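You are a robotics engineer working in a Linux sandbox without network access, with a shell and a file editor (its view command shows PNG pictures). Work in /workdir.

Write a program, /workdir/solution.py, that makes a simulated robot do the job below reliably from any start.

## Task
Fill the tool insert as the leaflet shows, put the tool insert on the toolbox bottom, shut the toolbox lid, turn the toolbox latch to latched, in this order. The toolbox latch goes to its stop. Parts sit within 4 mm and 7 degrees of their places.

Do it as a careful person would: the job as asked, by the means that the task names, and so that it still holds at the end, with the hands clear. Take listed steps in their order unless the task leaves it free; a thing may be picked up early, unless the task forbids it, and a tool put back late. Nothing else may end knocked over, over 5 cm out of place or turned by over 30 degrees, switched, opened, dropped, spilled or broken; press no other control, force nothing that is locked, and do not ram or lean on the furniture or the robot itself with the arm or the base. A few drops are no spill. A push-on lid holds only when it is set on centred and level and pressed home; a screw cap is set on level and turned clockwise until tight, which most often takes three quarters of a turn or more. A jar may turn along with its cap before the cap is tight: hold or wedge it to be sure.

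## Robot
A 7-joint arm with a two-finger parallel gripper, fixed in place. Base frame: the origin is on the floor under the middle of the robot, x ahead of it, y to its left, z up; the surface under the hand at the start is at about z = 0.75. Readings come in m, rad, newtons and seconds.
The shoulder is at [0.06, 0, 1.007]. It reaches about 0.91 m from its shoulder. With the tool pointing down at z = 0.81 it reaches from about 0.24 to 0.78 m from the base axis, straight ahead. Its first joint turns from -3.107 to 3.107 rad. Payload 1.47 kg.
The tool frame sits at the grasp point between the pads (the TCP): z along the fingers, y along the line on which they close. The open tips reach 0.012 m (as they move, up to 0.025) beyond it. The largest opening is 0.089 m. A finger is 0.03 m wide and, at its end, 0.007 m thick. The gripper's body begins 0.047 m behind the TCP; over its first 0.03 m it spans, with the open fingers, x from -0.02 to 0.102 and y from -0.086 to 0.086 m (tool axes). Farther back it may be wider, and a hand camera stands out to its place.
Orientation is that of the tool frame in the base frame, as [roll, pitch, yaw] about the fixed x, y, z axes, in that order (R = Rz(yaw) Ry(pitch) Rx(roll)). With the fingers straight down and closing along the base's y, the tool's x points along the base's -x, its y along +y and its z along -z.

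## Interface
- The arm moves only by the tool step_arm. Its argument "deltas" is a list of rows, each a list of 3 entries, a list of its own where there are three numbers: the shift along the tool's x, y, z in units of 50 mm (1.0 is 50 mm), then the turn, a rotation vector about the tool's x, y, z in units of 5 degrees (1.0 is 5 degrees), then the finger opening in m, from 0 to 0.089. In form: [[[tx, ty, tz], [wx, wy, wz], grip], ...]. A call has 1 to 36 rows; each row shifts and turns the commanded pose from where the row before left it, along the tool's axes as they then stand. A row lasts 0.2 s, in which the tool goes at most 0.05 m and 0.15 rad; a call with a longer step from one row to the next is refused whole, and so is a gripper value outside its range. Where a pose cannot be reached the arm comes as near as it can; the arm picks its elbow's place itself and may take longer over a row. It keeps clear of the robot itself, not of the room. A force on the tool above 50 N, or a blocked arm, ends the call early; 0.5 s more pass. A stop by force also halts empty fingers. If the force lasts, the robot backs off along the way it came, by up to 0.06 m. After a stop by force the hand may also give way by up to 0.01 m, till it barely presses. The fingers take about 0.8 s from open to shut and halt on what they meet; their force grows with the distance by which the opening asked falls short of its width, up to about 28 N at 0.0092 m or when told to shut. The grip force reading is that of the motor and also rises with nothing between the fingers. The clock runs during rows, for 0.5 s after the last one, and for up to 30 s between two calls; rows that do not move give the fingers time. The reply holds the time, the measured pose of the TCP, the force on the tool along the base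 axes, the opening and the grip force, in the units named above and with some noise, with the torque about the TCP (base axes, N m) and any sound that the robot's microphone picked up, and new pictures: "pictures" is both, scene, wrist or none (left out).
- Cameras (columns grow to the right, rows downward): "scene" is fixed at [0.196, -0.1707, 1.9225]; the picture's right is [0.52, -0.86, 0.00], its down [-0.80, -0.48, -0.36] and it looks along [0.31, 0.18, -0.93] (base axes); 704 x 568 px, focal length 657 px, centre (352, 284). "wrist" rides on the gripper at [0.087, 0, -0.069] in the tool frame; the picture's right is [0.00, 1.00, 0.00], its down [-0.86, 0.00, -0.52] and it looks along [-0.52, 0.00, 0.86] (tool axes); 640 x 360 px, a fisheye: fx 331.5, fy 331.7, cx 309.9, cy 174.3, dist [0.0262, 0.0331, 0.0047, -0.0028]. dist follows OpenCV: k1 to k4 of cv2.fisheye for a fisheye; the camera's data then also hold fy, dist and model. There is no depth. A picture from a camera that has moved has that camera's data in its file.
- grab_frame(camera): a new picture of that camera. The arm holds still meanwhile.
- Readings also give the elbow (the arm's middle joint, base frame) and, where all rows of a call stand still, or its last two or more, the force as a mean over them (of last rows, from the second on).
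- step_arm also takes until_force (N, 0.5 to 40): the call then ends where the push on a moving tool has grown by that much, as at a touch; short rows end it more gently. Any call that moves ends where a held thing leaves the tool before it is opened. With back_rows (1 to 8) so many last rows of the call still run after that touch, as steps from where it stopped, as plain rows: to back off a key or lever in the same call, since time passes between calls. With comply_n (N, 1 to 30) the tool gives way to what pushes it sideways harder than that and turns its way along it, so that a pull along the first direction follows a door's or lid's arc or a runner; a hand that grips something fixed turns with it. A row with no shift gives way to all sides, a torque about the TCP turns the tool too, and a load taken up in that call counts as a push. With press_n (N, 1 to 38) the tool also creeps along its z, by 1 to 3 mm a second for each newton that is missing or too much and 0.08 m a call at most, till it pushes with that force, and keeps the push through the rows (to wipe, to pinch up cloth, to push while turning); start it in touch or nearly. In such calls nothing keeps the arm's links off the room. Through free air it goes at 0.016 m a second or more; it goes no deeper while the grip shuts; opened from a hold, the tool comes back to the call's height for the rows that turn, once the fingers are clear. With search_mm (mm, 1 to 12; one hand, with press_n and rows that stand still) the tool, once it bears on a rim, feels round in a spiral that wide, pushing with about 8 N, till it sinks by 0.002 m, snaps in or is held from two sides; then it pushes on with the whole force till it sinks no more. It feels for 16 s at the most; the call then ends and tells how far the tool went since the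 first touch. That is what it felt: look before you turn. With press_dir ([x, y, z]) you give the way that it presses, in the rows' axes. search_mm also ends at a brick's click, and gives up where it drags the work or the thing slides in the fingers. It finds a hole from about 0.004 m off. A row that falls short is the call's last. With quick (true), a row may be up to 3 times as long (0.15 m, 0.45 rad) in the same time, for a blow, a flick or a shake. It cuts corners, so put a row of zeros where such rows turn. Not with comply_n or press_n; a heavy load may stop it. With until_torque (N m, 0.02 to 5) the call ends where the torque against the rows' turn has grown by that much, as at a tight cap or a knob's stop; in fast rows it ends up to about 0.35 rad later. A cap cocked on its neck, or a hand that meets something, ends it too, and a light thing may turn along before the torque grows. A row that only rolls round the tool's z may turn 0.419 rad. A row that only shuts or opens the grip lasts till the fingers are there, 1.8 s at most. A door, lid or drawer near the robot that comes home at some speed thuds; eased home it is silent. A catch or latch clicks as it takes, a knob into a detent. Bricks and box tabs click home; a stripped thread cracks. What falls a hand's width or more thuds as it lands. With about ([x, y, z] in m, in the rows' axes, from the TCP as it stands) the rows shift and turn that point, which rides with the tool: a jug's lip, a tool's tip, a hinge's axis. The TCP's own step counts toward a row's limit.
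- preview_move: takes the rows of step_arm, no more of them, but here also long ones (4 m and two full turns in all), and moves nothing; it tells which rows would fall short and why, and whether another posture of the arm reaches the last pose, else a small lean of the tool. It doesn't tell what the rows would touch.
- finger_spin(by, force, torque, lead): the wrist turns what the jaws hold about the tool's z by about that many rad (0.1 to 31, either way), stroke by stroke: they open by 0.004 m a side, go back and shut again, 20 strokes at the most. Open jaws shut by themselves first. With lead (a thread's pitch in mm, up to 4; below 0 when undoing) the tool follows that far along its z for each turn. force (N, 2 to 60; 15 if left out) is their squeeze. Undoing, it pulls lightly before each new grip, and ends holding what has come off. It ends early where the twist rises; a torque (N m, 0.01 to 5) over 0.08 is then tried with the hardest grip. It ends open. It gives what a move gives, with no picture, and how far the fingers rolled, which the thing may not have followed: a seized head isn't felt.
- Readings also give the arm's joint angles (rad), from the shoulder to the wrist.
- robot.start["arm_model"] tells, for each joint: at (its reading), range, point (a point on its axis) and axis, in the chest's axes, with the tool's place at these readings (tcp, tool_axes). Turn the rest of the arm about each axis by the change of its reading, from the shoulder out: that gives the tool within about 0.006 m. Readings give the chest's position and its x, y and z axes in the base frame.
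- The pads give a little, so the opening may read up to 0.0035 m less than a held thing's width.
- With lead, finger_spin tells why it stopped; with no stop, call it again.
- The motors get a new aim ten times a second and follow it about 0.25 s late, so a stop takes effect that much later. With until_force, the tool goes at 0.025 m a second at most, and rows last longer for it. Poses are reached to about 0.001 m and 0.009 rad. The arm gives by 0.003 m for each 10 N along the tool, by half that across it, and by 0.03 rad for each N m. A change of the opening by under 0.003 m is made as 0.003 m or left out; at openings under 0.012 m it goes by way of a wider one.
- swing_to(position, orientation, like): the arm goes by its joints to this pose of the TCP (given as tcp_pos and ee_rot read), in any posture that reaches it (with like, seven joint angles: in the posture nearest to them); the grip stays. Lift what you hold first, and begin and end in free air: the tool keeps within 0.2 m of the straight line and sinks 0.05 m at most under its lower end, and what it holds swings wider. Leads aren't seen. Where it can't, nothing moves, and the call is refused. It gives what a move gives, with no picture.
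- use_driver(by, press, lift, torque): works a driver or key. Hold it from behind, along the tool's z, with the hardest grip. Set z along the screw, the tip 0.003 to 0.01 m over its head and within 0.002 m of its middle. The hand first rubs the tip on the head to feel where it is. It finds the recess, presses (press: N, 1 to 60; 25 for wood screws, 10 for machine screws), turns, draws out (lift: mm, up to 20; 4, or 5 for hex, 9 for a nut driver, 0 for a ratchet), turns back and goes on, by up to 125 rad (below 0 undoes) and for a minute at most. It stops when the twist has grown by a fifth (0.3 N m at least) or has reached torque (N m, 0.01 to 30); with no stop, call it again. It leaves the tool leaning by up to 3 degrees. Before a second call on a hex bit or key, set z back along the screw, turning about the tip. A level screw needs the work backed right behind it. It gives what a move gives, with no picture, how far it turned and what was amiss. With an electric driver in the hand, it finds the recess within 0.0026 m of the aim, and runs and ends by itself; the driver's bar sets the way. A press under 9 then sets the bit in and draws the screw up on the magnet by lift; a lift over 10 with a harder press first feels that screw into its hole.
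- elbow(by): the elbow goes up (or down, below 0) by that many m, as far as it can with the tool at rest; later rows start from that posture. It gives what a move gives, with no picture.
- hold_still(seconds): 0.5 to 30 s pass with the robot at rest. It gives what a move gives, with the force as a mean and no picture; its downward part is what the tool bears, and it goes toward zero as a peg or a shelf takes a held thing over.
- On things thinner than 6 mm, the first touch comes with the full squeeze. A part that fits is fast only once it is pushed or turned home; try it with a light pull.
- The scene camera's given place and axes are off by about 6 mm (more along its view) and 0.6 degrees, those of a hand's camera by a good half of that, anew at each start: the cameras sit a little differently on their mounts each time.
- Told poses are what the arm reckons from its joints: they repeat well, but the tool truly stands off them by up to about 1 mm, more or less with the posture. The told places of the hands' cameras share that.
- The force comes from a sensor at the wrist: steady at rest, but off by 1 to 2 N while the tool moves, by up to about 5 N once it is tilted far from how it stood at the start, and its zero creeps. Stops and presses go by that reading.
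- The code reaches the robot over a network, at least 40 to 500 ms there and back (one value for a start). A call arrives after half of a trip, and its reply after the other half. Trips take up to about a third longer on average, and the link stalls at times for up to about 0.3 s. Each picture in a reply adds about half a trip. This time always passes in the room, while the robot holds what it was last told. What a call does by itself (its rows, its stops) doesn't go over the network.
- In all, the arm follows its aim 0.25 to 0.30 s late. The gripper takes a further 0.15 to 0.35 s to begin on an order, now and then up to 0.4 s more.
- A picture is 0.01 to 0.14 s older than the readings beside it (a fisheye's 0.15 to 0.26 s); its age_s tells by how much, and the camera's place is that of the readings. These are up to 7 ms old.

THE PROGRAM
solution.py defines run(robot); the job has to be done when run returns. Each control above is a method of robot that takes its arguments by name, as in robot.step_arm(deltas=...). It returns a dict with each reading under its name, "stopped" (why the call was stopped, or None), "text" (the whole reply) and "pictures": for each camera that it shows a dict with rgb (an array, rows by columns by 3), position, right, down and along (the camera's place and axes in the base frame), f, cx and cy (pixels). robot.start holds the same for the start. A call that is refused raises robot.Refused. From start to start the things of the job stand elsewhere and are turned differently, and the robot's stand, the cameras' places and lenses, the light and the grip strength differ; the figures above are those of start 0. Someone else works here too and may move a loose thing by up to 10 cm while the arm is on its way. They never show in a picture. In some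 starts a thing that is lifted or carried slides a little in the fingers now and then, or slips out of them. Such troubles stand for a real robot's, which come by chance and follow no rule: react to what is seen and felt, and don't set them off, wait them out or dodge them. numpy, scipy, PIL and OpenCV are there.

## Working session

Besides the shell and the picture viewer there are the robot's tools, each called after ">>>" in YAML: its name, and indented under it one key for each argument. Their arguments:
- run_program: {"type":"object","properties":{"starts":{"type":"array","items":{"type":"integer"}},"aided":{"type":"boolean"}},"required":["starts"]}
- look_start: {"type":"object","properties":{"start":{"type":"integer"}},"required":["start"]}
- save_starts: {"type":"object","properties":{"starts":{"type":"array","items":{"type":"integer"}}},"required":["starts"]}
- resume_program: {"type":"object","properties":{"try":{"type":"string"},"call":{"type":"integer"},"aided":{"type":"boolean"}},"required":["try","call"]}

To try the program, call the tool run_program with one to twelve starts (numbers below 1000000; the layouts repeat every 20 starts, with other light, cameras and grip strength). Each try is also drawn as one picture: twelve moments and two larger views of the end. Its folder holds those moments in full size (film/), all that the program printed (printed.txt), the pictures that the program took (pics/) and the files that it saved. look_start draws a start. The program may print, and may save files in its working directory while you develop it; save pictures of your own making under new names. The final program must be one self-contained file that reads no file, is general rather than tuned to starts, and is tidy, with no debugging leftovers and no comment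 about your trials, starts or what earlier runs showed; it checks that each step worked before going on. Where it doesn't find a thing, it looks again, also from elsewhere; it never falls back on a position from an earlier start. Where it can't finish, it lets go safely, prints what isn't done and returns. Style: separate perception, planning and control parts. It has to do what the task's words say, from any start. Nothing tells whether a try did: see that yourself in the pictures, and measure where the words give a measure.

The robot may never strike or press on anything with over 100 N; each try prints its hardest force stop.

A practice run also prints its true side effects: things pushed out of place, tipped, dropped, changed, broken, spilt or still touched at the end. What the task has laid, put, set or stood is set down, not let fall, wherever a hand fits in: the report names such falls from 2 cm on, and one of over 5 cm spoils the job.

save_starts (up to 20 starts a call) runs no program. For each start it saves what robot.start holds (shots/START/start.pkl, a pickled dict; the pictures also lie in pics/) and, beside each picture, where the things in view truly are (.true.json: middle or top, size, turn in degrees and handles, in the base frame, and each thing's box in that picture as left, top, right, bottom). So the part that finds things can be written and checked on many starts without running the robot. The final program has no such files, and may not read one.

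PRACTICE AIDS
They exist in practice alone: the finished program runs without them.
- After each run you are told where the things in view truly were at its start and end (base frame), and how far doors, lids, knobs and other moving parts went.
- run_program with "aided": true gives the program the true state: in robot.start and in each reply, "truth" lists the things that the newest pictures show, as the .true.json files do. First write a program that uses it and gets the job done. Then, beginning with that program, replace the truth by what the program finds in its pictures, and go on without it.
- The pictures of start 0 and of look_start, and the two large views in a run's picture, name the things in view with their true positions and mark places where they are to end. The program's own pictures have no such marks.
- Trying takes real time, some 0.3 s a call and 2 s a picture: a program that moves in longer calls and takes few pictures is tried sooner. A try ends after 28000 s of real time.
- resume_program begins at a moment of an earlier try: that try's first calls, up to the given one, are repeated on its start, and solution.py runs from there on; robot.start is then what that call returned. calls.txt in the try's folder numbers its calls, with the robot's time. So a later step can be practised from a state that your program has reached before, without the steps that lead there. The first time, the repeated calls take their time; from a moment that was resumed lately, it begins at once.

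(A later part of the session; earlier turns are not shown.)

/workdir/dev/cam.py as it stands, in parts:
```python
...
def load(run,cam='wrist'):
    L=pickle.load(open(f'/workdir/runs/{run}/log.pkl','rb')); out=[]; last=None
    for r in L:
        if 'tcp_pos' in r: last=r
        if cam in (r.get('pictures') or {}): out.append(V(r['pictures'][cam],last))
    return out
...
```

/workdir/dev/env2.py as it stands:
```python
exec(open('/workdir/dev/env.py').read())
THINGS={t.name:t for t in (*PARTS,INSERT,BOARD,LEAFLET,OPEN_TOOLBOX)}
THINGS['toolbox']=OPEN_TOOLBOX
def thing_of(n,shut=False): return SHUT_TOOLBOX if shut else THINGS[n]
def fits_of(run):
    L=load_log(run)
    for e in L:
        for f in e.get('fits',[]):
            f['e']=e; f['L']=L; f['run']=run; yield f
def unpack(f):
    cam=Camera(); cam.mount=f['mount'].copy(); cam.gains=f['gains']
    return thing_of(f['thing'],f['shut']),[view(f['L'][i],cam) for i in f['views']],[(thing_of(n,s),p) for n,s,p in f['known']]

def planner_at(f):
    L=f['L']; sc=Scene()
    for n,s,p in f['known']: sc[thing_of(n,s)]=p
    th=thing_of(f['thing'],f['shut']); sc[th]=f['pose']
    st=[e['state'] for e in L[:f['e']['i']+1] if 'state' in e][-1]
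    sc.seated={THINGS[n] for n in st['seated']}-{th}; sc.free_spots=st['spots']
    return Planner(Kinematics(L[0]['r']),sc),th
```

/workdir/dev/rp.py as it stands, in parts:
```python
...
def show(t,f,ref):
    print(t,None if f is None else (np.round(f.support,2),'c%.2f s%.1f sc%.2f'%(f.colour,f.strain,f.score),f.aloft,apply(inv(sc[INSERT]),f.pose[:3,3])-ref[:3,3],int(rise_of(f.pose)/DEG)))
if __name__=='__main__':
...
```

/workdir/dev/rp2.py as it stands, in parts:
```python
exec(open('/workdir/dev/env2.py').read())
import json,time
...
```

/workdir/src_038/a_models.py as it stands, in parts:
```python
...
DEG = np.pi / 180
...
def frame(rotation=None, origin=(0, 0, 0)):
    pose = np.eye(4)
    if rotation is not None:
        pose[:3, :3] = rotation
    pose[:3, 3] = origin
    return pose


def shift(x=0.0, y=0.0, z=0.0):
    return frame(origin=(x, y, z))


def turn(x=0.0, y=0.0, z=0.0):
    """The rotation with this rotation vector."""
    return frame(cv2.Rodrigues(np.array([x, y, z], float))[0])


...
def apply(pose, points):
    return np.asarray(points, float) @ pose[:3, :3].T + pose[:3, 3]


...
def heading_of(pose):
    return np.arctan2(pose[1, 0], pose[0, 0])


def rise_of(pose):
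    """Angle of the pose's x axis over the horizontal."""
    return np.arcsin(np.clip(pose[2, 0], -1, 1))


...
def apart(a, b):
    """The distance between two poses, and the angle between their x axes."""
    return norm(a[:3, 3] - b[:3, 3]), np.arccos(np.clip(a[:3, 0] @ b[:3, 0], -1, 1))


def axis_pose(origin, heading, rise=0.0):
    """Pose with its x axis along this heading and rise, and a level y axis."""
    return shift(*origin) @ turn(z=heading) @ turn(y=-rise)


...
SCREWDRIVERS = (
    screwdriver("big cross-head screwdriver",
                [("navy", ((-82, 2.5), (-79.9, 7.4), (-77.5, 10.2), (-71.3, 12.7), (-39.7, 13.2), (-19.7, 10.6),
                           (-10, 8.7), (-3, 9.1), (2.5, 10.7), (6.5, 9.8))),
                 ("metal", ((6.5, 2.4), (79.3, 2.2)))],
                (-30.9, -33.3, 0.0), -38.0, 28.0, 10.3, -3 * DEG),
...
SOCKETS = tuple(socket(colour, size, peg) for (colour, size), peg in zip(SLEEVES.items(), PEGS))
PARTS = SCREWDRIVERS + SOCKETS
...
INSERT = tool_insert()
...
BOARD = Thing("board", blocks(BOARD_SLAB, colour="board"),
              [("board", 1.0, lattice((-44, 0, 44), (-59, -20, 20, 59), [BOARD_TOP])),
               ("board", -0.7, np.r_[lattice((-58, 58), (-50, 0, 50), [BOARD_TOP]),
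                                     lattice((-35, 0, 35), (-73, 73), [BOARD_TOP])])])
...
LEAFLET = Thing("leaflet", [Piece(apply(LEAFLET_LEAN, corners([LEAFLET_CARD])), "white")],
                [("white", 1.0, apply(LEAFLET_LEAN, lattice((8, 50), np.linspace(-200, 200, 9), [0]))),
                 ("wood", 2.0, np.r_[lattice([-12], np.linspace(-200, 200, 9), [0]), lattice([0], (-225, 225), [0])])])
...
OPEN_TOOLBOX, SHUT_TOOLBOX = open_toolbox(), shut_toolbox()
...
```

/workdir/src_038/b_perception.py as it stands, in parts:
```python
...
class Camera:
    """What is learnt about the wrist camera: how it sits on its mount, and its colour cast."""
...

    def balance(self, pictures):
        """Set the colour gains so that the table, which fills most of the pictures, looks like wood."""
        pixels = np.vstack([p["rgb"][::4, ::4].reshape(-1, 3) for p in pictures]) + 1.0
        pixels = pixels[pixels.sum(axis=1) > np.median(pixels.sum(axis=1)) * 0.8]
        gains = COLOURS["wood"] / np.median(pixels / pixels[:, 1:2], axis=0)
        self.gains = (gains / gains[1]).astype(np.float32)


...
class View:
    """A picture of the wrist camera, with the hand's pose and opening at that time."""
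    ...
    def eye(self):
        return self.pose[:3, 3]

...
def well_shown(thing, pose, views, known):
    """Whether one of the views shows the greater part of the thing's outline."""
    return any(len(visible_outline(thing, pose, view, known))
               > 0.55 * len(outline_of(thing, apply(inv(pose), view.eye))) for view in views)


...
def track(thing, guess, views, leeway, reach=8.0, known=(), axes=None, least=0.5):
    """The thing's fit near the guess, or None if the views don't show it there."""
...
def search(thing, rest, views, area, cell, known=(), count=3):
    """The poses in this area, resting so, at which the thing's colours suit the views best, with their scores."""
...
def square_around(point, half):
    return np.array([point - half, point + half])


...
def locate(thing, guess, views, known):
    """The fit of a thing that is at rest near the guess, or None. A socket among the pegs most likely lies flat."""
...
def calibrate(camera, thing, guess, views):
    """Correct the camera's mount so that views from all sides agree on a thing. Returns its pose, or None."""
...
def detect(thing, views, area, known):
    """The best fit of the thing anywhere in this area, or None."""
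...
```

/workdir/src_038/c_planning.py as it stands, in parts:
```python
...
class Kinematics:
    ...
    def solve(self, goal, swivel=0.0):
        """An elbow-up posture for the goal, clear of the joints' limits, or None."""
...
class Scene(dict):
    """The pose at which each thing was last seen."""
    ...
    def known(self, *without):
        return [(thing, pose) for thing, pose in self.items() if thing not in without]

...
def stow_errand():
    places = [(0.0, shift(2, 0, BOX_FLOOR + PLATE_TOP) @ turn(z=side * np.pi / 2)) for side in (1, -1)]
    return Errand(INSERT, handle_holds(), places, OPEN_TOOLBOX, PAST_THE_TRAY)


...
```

View /workdir/v/b.png

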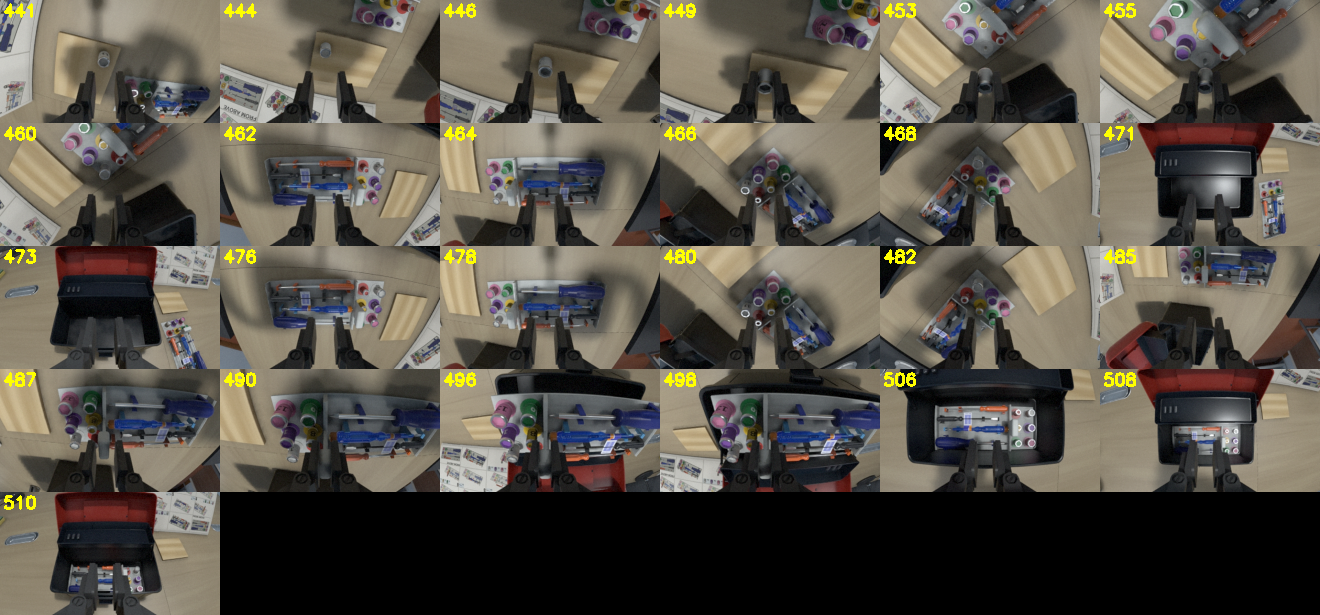

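View /workdir/v/a.png

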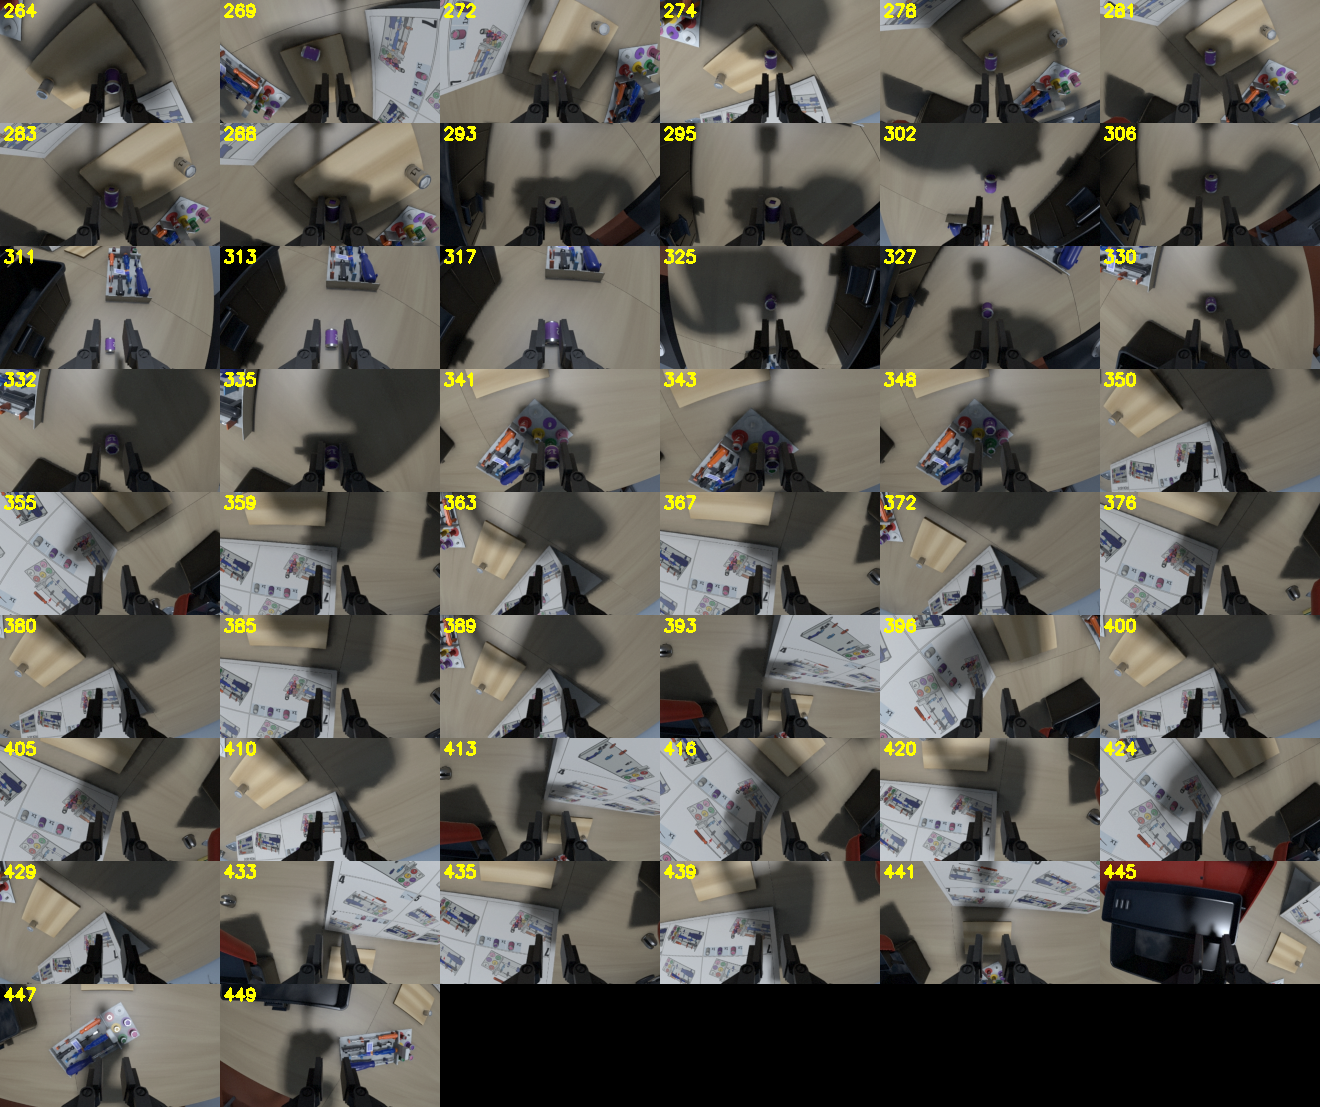

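>>> save_starts:
  starts: [221,223,225]

```text
shots/221: start.pkl, pics/000_scene.true.json, pics/000_wrist.true.json
shots/223: start.pkl, pics/000_scene.true.json, pics/000_wrist.true.json
shots/225: start.pkl, pics/000_scene.true.json, pics/000_wrist.true.json
```

```bash
cd /workdir; export OMP_NUM_THREADS=1 OPENBLAS_NUM_THREADS=1; cat > dev/rp3.py <<'EOF'
exec(open('/workdir/dev/env2.py').read())
import json,glob,pickle
from PIL import Image
def replay(run,start,skip=0):
    S=pickle.load(open('/workdir/shots/%d/start.pkl'%start,'rb')); cam=Camera()
    H=frame(Rotation.from_euler('xyz',S['ee_rot']).as_matrix(),1000*np.array(S['tcp_pos'])); rel=inv(View(S['pictures']['wrist'],cam,H,88).told)@H
    def P(n):
        f='/workdir/runs/%s/pics/%03d_wrist'%(run,n); p=json.load(open(f+'.json')); p['rgb']=np.array(Image.open(f+'.png').convert('RGB')); return p
    def V(n,gap=24):
        v=View(P(n),cam,np.eye(4),gap); v.hand=v.told@rel; return v
    N=[int(os.path.basename(f)[:3]) for f in sorted(glob.glob('/workdir/runs/%s/pics/*_wrist.png'%run))][1+skip:]
    cam.balance([P(n) for n in N[:3]]); views=[V(n,88) for n in N[:4]]; sc=Scene()
    for thing,cell in ((OPEN_TOOLBOX,8),(LEAFLET,8),(INSERT,4),(BOARD,4)):
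        score,pose=search(thing,thing.rests[0],views,square_around(np.array([60.,0,1007]),900),cell,sc.known())[0]
        if score>0.5: sc[thing]=pose
    vs=[V(n,88) for n in N[4:9]]; pose=search(INSERT,INSERT.rests[0],vs[:1],square_around(sc[INSERT][:3,3],150),3)[0][1]
    sc[INSERT]=calibrate(cam,INSERT,pose,vs)
    vs=[V(n,88) for n in N[9:11]]; f=detect(BOARD,vs,square_around(sc[BOARD][:3,3],130),sc.known(BOARD)); sc[BOARD]=f.pose
    return V,sc,N
def desc(f): return None if f is None else (np.round(f.support,2),'c%.2f s%.1f sc%.2f'%(f.colour,f.strain,f.score),f.aloft,f.pose[:3,3].round(0),int(rise_of(f.pose)/DEG))
EOF
cat > /tmp/r3.py <<'EOF'
exec(open('/workdir/dev/rp3.py').read())
V,sc,N=replay('038_start225',225)
for pair,z in (((462,464),0),((476,478),0),((506,508,510),1)):
    vs=[V(n,20) for n in pair]
    if z:
        f=locate(OPEN_TOOLBOX,sc[OPEN_TOOLBOX],[V(471,20),V(473,20)],sc.known(OPEN_TOOLBOX)); sc[OPEN_TOOLBOX]=f.pose
        c=[sc[OPEN_TOOLBOX]@p for _,p in stow_errand().places]
    else: c=[sc[INSERT]]
    f=max(filter(None,[locate(INSERT,p,vs,sc.known(INSERT,*PARTS)) for p in c]),key=lambda f:f.score); sc[INSERT]=f.pose; print(pair,np.round(f.support,2))
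    for p in SCREWDRIVERS:
        seat=sc[INSERT]@p.seat; g=track(p,seat,vs,(5,5,6,0,0.08,0.08),6,sc.known(*PARTS),least=0)
        print('  ',p.name[:12],np.round(g.support,2),(apply(inv(sc[INSERT]),g.pose[:3,3])-p.seat[:3,3]).round(1),'%.1f deg'%(apart(g.pose,seat)[1]/DEG))
T=[]
for n in (462,476,506,508):
    v=V(n,20); 
    if n<500: pass
    im=cv2.imread('/workdir/runs/038_start225/pics/%03d_wrist.png'%n); u={462:(370,115),476:(370,115),506:(335,120),508:(335,165)}[n]
    T.append((255*(cv2.warpAffine(im,np.array([[4,0,330-4*u[0]],[0,4,150-4*u[1]]],float),(660,300),flags=cv2.INTER_CUBIC)/255)**0.7).astype(np.uint8))
cv2.imwrite('/workdir/v/a.png',np.vstack([np.hstack(T[:2]),np.hstack(T[2:])]))
EOF
cat > /tmp/r4.py <<'EOF'
exec(open('/workdir/dev/rp3.py').read())
V,sc,N=replay('038_start223',223); w=SOCKETS[5]; print(w.name,'leaflet',sc[LEAFLET][:3,3],heading_of(sc[LEAFLET])/DEG)
last=axis_pose((655,-42,771.5),0,np.pi/2)
for pair in ((269,272),(274,278)):
    vs=[V(n,5 if pair[0]==269 else 10) for n in pair]; kn=sc.known(w)
    print(pair,'shown',well_shown(w,last,vs,kn),'locate',desc(locate(w,last,vs,kn))); print('    detect',desc(detect(w,vs,square_around(np.array([690,40,765.]),130),kn)))
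for pair in ((350,355),(359,363),(367,372),(376,380),(385,389),(393,396),(400,405),(410,413),(416,420),(424,429),(433,435)):
    vs=[V(n,22) for n in pair]; kn=sc.known(w)
    A=np.array([np.eye(3)-np.outer(v.way,v.way) for v in vs]); t=np.linalg.solve(A.sum(0),sum(a@v.eye for a,v in zip(A,vs)))
    fits=[locate(w,shift(*t[:2])@turn(z=h*DEG)@r,vs,kn) for r,hs in ((w.rests[0],[0]),(w.rests[-1],range(0,180,45))) for h in hs]
    print(pair,t.round(0),desc(max(filter(None,fits),key=lambda f:f.score,default=None))); print('    detect',desc(detect(w,vs,square_around(t,130),kn)))
EOF
(timeout 500 python /tmp/r3.py > /tmp/o3.txt 2>&1 & timeout 500 python /tmp/r4.py > /tmp/o4.txt 2>&1; wait); cut -c1-200 /tmp/o3.txt | tail -20; cut -c1-200 /tmp/o4.txt | tail -32
```

```text
(462, 464) [0.76 0.7 ]
   big cross-he [0.7  0.72] [-1.3 -0.3  0.5] 0.3 deg
   slim flat sc [0.73 0.91] [0.2 0.5 0. ] 0.3 deg
   slim cross-h [1.   0.93] [-0.8  0.7  0.4] 0.5 deg
   mains tester [0.89 0.9 ] [-0.4 -0.2  0.2] 0.1 deg
(476, 478) [0.72 0.69]
   big cross-he [0.76 0.82] [-2.1 -0.5  2.1] 2.2 deg
   slim flat sc [0.7  0.87] [ 0.1  0.3 -0.2] 0.7 deg
   slim cross-h [1.   0.93] [-0.7  0.8  0.1] 0.5 deg
   mains tester [0.87 0.91] [-0.5 -0.4  0.2] 0.2 deg
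(506, 508, 510) [0.78 0.78 0.73]
   big cross-he [0.75 0.78 0.88] [-1.6 -1.3 -1.4] 3.1 deg
   slim flat sc [0.97 0.92 0.95] [-0.3  0.6 -1.2] 0.4 deg
   slim cross-h [0.96 1.   0.94] [-0.9  1.2 -1.9] 0.9 deg
   mains tester [0.86 1.   0.97] [-0.6 -0.2 -0.5] 0.9 deg
white socket leaflet [ 752. -124.  750.] 0.0
(269, 272) shown True locate (array([0.68]), 'c0.25 s0.0 sc0.76', False, array([657., -43., 772.]), 90)
    detect (array([0.7]), 'c0.25 s0.0 sc0.78', False, array([657., -43., 772.]), 90)
(274, 278) shown True locate (array([0.76, 0.64]), 'c0.16 s0.1 sc0.74', False, array([656., -43., 772.]), 89)
    detect (array([0.72]), 'c1.00 s0.0 sc1.02', False, array([777.,  82., 758.]), 0)
(350, 355) [780.  80. 757.] (array([0.59]), 'c1.00 s0.0 sc0.89', False, array([774.,  87., 758.]), 0)
    detect None
(359, 363) [768.  76. 760.] (array([0.69, 0.5 ]), 'c1.00 s0.3 sc0.80', True, array([770.,  82., 762.]), 0)
    detect (array([0.67]), 'c0.25 s0.0 sc0.75', False, array([655., -43., 772.]), -90)
(367, 372) [770.  75. 760.] (array([0.71, 0.61]), 'c1.00 s0.2 sc0.87', True, array([769.,  83., 762.]), -2)
    detect None
(376, 380) [772.  75. 760.] None
    detect None
(385, 389) [769.  77. 760.] None
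    detect (array([0.65]), 'c0.25 s0.0 sc0.73', False, array([655., -43., 771.]), -90)
(393, 396) [776.  85. 755.] (array([0.75]), 'c0.00 s0.0 sc0.75', False, array([779.,  79., 758.]), 0)
    detect None
(400, 405) [772.  74. 758.] None
    detect (array([0.82, 0.63]), 'c0.79 s0.1 sc0.88', True, array([772.,  83., 759.]), 14)
(410, 413) [768.  81. 760.] None
    detect None
(416, 420) [782.  74. 757.] None
    detect None
(424, 429) [788.  78. 757.] None
    detect None
(433, 435) [790.  83. 764.] None
    detect None
```

View /workdir/v/a.png

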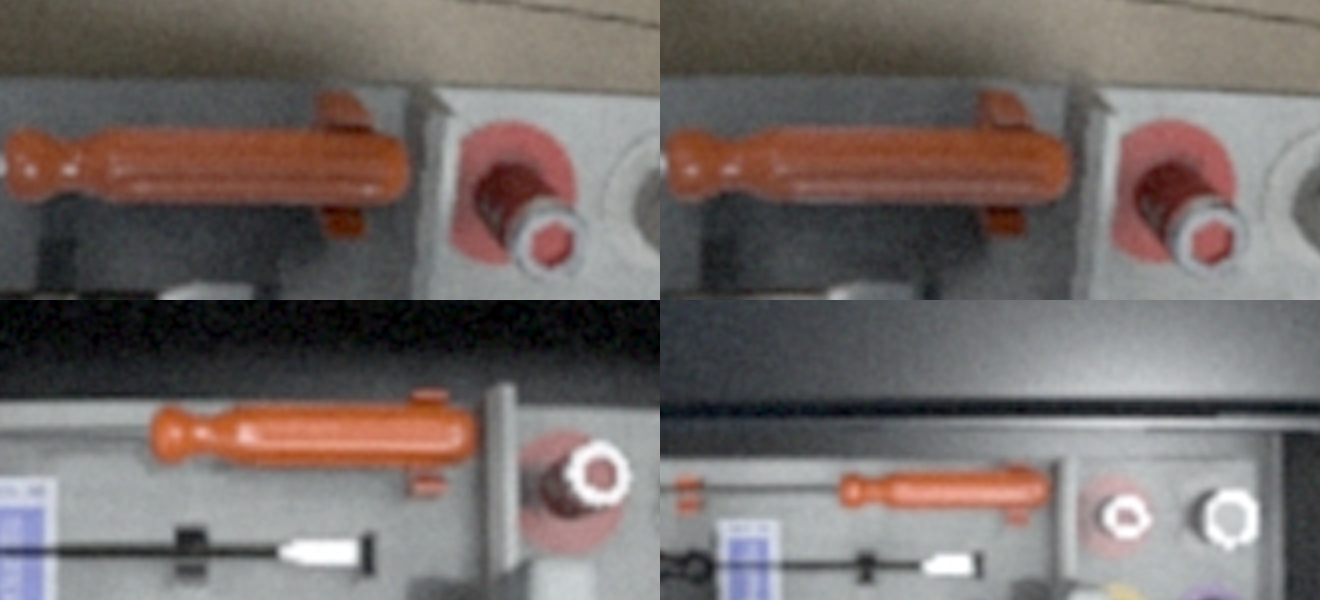

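```bash
cd /workdir; md5sum solution.py dev/final_038.py; wc -l solution.py; grep -n -i -E "truth|open\(|pickle|imwrite|start [0-9]|run 0|debug|TODO" solution.py | head -20; ls; ls dev | head -80
```

```text
f256e0dd525f284985e0a4c38c8be4ad  solution.py
f256e0dd525f284985e0a4c38c8be4ad  dev/final_038.py
2192 solution.py
__pycache__
dev
pics
runs
shots
solution.py
src
src_032
src_036
src_038
src_old
src_old10
src_old11
src_old12
src_old2
src_old3
src_old4
src_old5
src_old6
src_old7
src_old8
src_old9
start0
v
S.pkl
b2.py
b3.py
build.sh
bundle.py
bundle2.py
bx.py
c1.py
cal1.py
cal10.npy
cal2.py
cal3.py
cal4.py
cal5.py
cal9.npy
cam.py
data.py
dragtest.py
e1.py
e2.py
e3.py
e4.py
e5.py
ed.py
env.py
env2.py
final.sh
final_032.py
final_036.py
final_038.py
flow.sh
g1.py
h1.py
hooks.py
inside.py
k1.py
k2.py
kin_test.py
ku.py
l1.py
l2.py
l3.py
l4.py
l5.py
l6.py
la1.py
lay.py
lib0.py
lib1.py
lt.py
mc.py
mc2.py
mc3.py
mont.py
moves.py
o1.txt
ov.py
p1.py
p2.py
p31.py
p32.py
p33.py
p34.py
pl.sh
rec.py
refine.py
resume.py
rp.py
rp2.py
rp3.py
sdcases.pkl
seats.py
seats2.py
see.py
slides.py
st1.py
states.pkl
stress.py
strip.py
sv.py
```

```bash
cd /workdir; grep -n -E "^(def|class) |^    def " solution.py | cut -c1-140
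```

```text
27:def frame(rotation=None, origin=(0, 0, 0)):
35:def shift(x=0.0, y=0.0, z=0.0):
39:def turn(x=0.0, y=0.0, z=0.0):
44:def turn_vector(pose):
48:def wrap(angle):
52:def apply(pose, points):
56:def unit(vectors):
61:def heading_of(pose):
65:def rise_of(pose):
70:def stands(pose):
74:def level_frame(pose):
78:def apart(a, b):
83:def axis_pose(origin, heading, rise=0.0):
88:def hand_pose(heading=0.0, pitch=0.0):
93:def box(x, y, z):
98:def corners(boxes):
102:def circle(count):
107:def lattice(x, y, z):
111:def rounded_outline(x, y, z, radius):
131:class Piece:
134:    def __init__(self, vertices, colour=None, hollow=False):
139:    def crossing(self, points, rays):
147:def blocks(*boxes, colour=None):
152:class Thing:
161:    def __post_init__(self):
166:class Part(Thing):
172:    def radius(self, x):
176:def turned_pieces(sections):
182:def screwdriver(name, sections, seat, grip_at, width, height, rise):
194:def socket(colour, size, peg):
263:def straight_mark(colour, start, end, outward):
268:def tool_insert():
307:def lid_pose(angle):
312:def shell(*levels):
324:def open_toolbox():
339:def shut_toolbox():
351:def finger_tip(gap):
356:def finger_boxes(gap):
363:def hand_boxes(gap):
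373:class Camera:
376:    def __init__(self):
380:    def balance(self, pictures):
388:def tint(rgb):
394:def between(values, low, high, soft):
398:def colour_chance(tints, colour):
414:class View:
417:    def __init__(self, picture, camera, hand, gap):
431:    def pose(self):
435:    def eye(self):
439:    def way(self):
442:    def project(self, points):
449:    def sample(self, pixels, image=None):
453:    def chance(self, colour):
459:    def shows(self, points, known=()):
467:    def uncovered(self, known=()):
479:def hides(thing, points, eye):
489:def silhouette(piece, eye, spacing):
505:def outline_of(thing, eye):
527:def visible_outline(thing, pose, view, known):
534:def find_edges(view, outline, reach):
566:class Fit:
574:    def score(self):
578:def is_sure(fit):
582:def twist_rows(gradients, points, pose):
588:def fit_outline(thing, guess, views, leeway, reach=8.0, known=(), axes=None, mount_leeway=(0,) * 6):
629:def colour_share(view, colour, points, known):
635:def showing(thing, pose, views, known):
639:def well_shown(thing, pose, views, known):
645:def colour_match(thing, pose, views, known):
647:    def share(probes):
660:def track(thing, guess, views, leeway, reach=8.0, known=(), axes=None, least=0.5):
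670:def search(thing, rest, views, area, cell, known=(), count=3):
707:def square_around(point, half):
711:def end_for_end(part, pose):
721:def beyond(thing, point, known):
727:def grounds(point, known):
734:def settle(part, fit, known):
747:def wide_apart(views, point):
753:def best_aligned(thing, poses, shifts, views, known):
768:def align_socket(socket, guess, views, known, spread):
775:def fit_near(thing, guess, views, known, in_depth):
784:def locate(thing, guess, views, known):
796:def locate_on_cradles(screwdriver, guess, views, known):
807:def calibrate(camera, thing, guess, views):
830:def track_in_hand(thing, pose, view, pads, known, resting):
835:    def fit_among(turns, slides, sideways=(0,)):
852:def track_in_seat(part, seat, views, known):
860:def guesses_for(part, views, area, known):
868:    def may_rest(pose, ground):
882:def detect(thing, views, area, known):
895:def hex_evidence(socket, pose, view):
905:    def explained(sides, across):
913:def hex_first(socket, pose, views):
922:def tab_is_covered(pose, views):
928:def bare_table(views, spots):
939:class Kinematics:
944:    def __init__(self, start):
956:    def forward(self, joints):
967:    def _miss(self, joints, goal):
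972:    def bearing(self, point):
975:    def margin(self, joints):
978:    def may_reach(self, goal):
982:    def nearest(self, goal, joints, swivel):
997:    def solve(self, goal, swivel=0.0):
1009:    def follow(self, joints, poses):
1025:def spheres_at(points, radius):
1029:def moved(pose, spheres):
1033:def box_surface(bounds, spacing, faces=(0, 1, 2)):
1039:def box_top(bounds, spacing):
1044:def spheres_of(thing):
1066:def box_distance(points, boxes):
1073:def hand_clearance(hand, gap, obstacles, within=45.0):
1083:def sphere_clearance(spheres, obstacles):
1088:def lowest_point(hand, gap):
1092:class Scene(dict):
1095:    def __init__(self):
1100:    def group(self, thing):
1103:    def place(self, thing, pose):
1109:    def on_insert(self, part):
1112:    def known(self, *without):
1115:    def spheres(self, things):
1118:    def obstacles(self, without=None):
1135:class Errand:
1145:    def width(self):
1149:def hold(pose, point, hand, gap, depth):
1155:def bite(part, held):
1163:def level_holds(part, pitches, slides, shallow=(3.5, 2.5)):
1176:def upright_holds(socket):
1185:def end_holds(socket):
1199:def tilting_holds(socket, hex_up):
1206:def handle_holds():
1213:def pinched(held):
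1220:def stances(thing, pose, rolls=(0,)):
1227:def seat_errand(part):
1232:def stow_errand():
1242:def rim_drag(point):
1252:def on_lid_tab(angle):
1258:def lid_arc():
1263:def drawn_back(hand):
1267:def latch_lift():
1273:def latch_push():
1279:def latch_twist():
1285:class Planner:
1286:    def __init__(self, kinematics, scene):
1291:    def arm_clearance(self, joints, obstacles):
1296:    def clearance(self, joints, gap, obstacles, load=None):
1303:    def posture(self, poses, obstacles, swivel=0.0):
1309:    def easy_postures(self, poses, obstacles):
1320:    def route(self, start, goal, gap, held=None):
1361:    def level_carry(self, start, postures, held):
1369:    def viewpoint(self, target, distance, heading, pitches, gap, held=None, shunned=()):
1387:    def close_looks(self, thing):
1402:    def looks_at_pegs(self):
1406:    def carrier_pose(self, errand):
1409:    def way_down(self, errand, hand):
1413:    def way_to_place(self, errand, place, held):
1416:    def way_to_grasp(self, errand, grasp):
1421:    def _crowding(way, gap, obstacles, give=0.0):
1429:    def _cheapest(self, options, width, slack, obstacles, limit, give):
1445:    def place_for(self, errand, held, give=0.0, limit=np.inf):
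1451:    def grasp_for(self, errand, give=0.0):
1470:    def first_doable(self, errands):
1480:    def table_errand(self, part, holds, rests, by_the_ends=False):
1489:    def errands_aside(self, thing):
1508:    def blockers(self, part):
1527:    def toolbox_drag(self, part):
1537:    def own_errand(self, part):
1546:    def for_the_sake_of(self, part, errand):
1556:    def errands_for(self, part):
1579:class Arm:
1583:    def __init__(self, robot):
1590:    def _read(self, reply):
1599:    def _row(self, step=np.eye(4)):
1602:    def _rows(self, poses):
1605:    def _send(self, rows, pictures="none", **options):
1608:    def can_follow(self, poses):
1612:    def move(self, *poses, step=20.0, turn_step=5 * DEG, **options):
1630:    def lag(self, point):
1634:    def swing(self, pose, joints):
1646:    def fingers(self, opening):
1650:    def look(self):
1659:class Setback(Exception):
1663:class NoWay(Setback):
1667:class NoRoom(Setback):
1671:class GaveUp(Exception):
1675:class Worker:
1678:    def __init__(self, robot):
1689:    def carried(self):
1692:    def on_table(self, bearing, radius):
1697:    def feel_load(self):
1708:    def move(self, *poses, **options):
1714:    def lower(self, *poses, step=3.0):
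1717:    def swing(self, hand, joints, halvings=2):
1730:    def travel(self, hand, joints):
1741:    def back_off(self):
1753:    def look(self):
1758:    def look_at(self, target, distance, heading, pitches, shunned=()):
1767:    def views_of(self, plans, shunned=()):
1774:    def close_views(self, thing):
1777:    def sight(self, thing, views, target, span=130):
1790:    def sight_neighbours(self, thing, views):
1800:    def measure(self, thing):
1814:    def find(self, thing):
1829:    def keep_up_with(self, thing, view, least=0.5, clear=0.7):
1843:    def take(self, errand, grasp):
1863:    def check_hold(self, view, resting=False):
1872:    def put(self):
1897:    def set_down(self, hand):
1903:    def work_onto_peg(self, place, hand):
1916:    def let_go(self):
1920:    def deliver(self):
1933:    def put_aside(self, taken_from):
1948:    def do_errand(self, errands):
1963:    def begin_at(self, toolbox, way):
1973:    def along(self, toolbox, way, **options):
1976:    def lead(self, toolbox, way, squeezed):
1989:    def drag_toolbox_off(self, part):
2000:class Job(Worker):
2003:    def attempt(self, step, *things, tries):
2018:    def survey(self):
2037:    def learn_camera_mount(self):
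2052:    def take_stock(self):
2067:    def note_seat(self, part):
2074:    def check_seat(self, part, views):
2082:    def is_found_in_seat(self, part):
2092:    def seat(self, part):
2107:    def fill_insert(self):
2121:    def insert_is_stowed(self):
2124:    def parts_stayed_seated(self):
2135:    def stow_insert(self):
2142:    def lid_is_shut(self):
2149:    def shut_lid(self):
2158:    def push_latch_up(self):
2166:    def is_latched(self):
2170:    def turn_latch(self):
2178:    def run(self):
2191:def run(robot):
```

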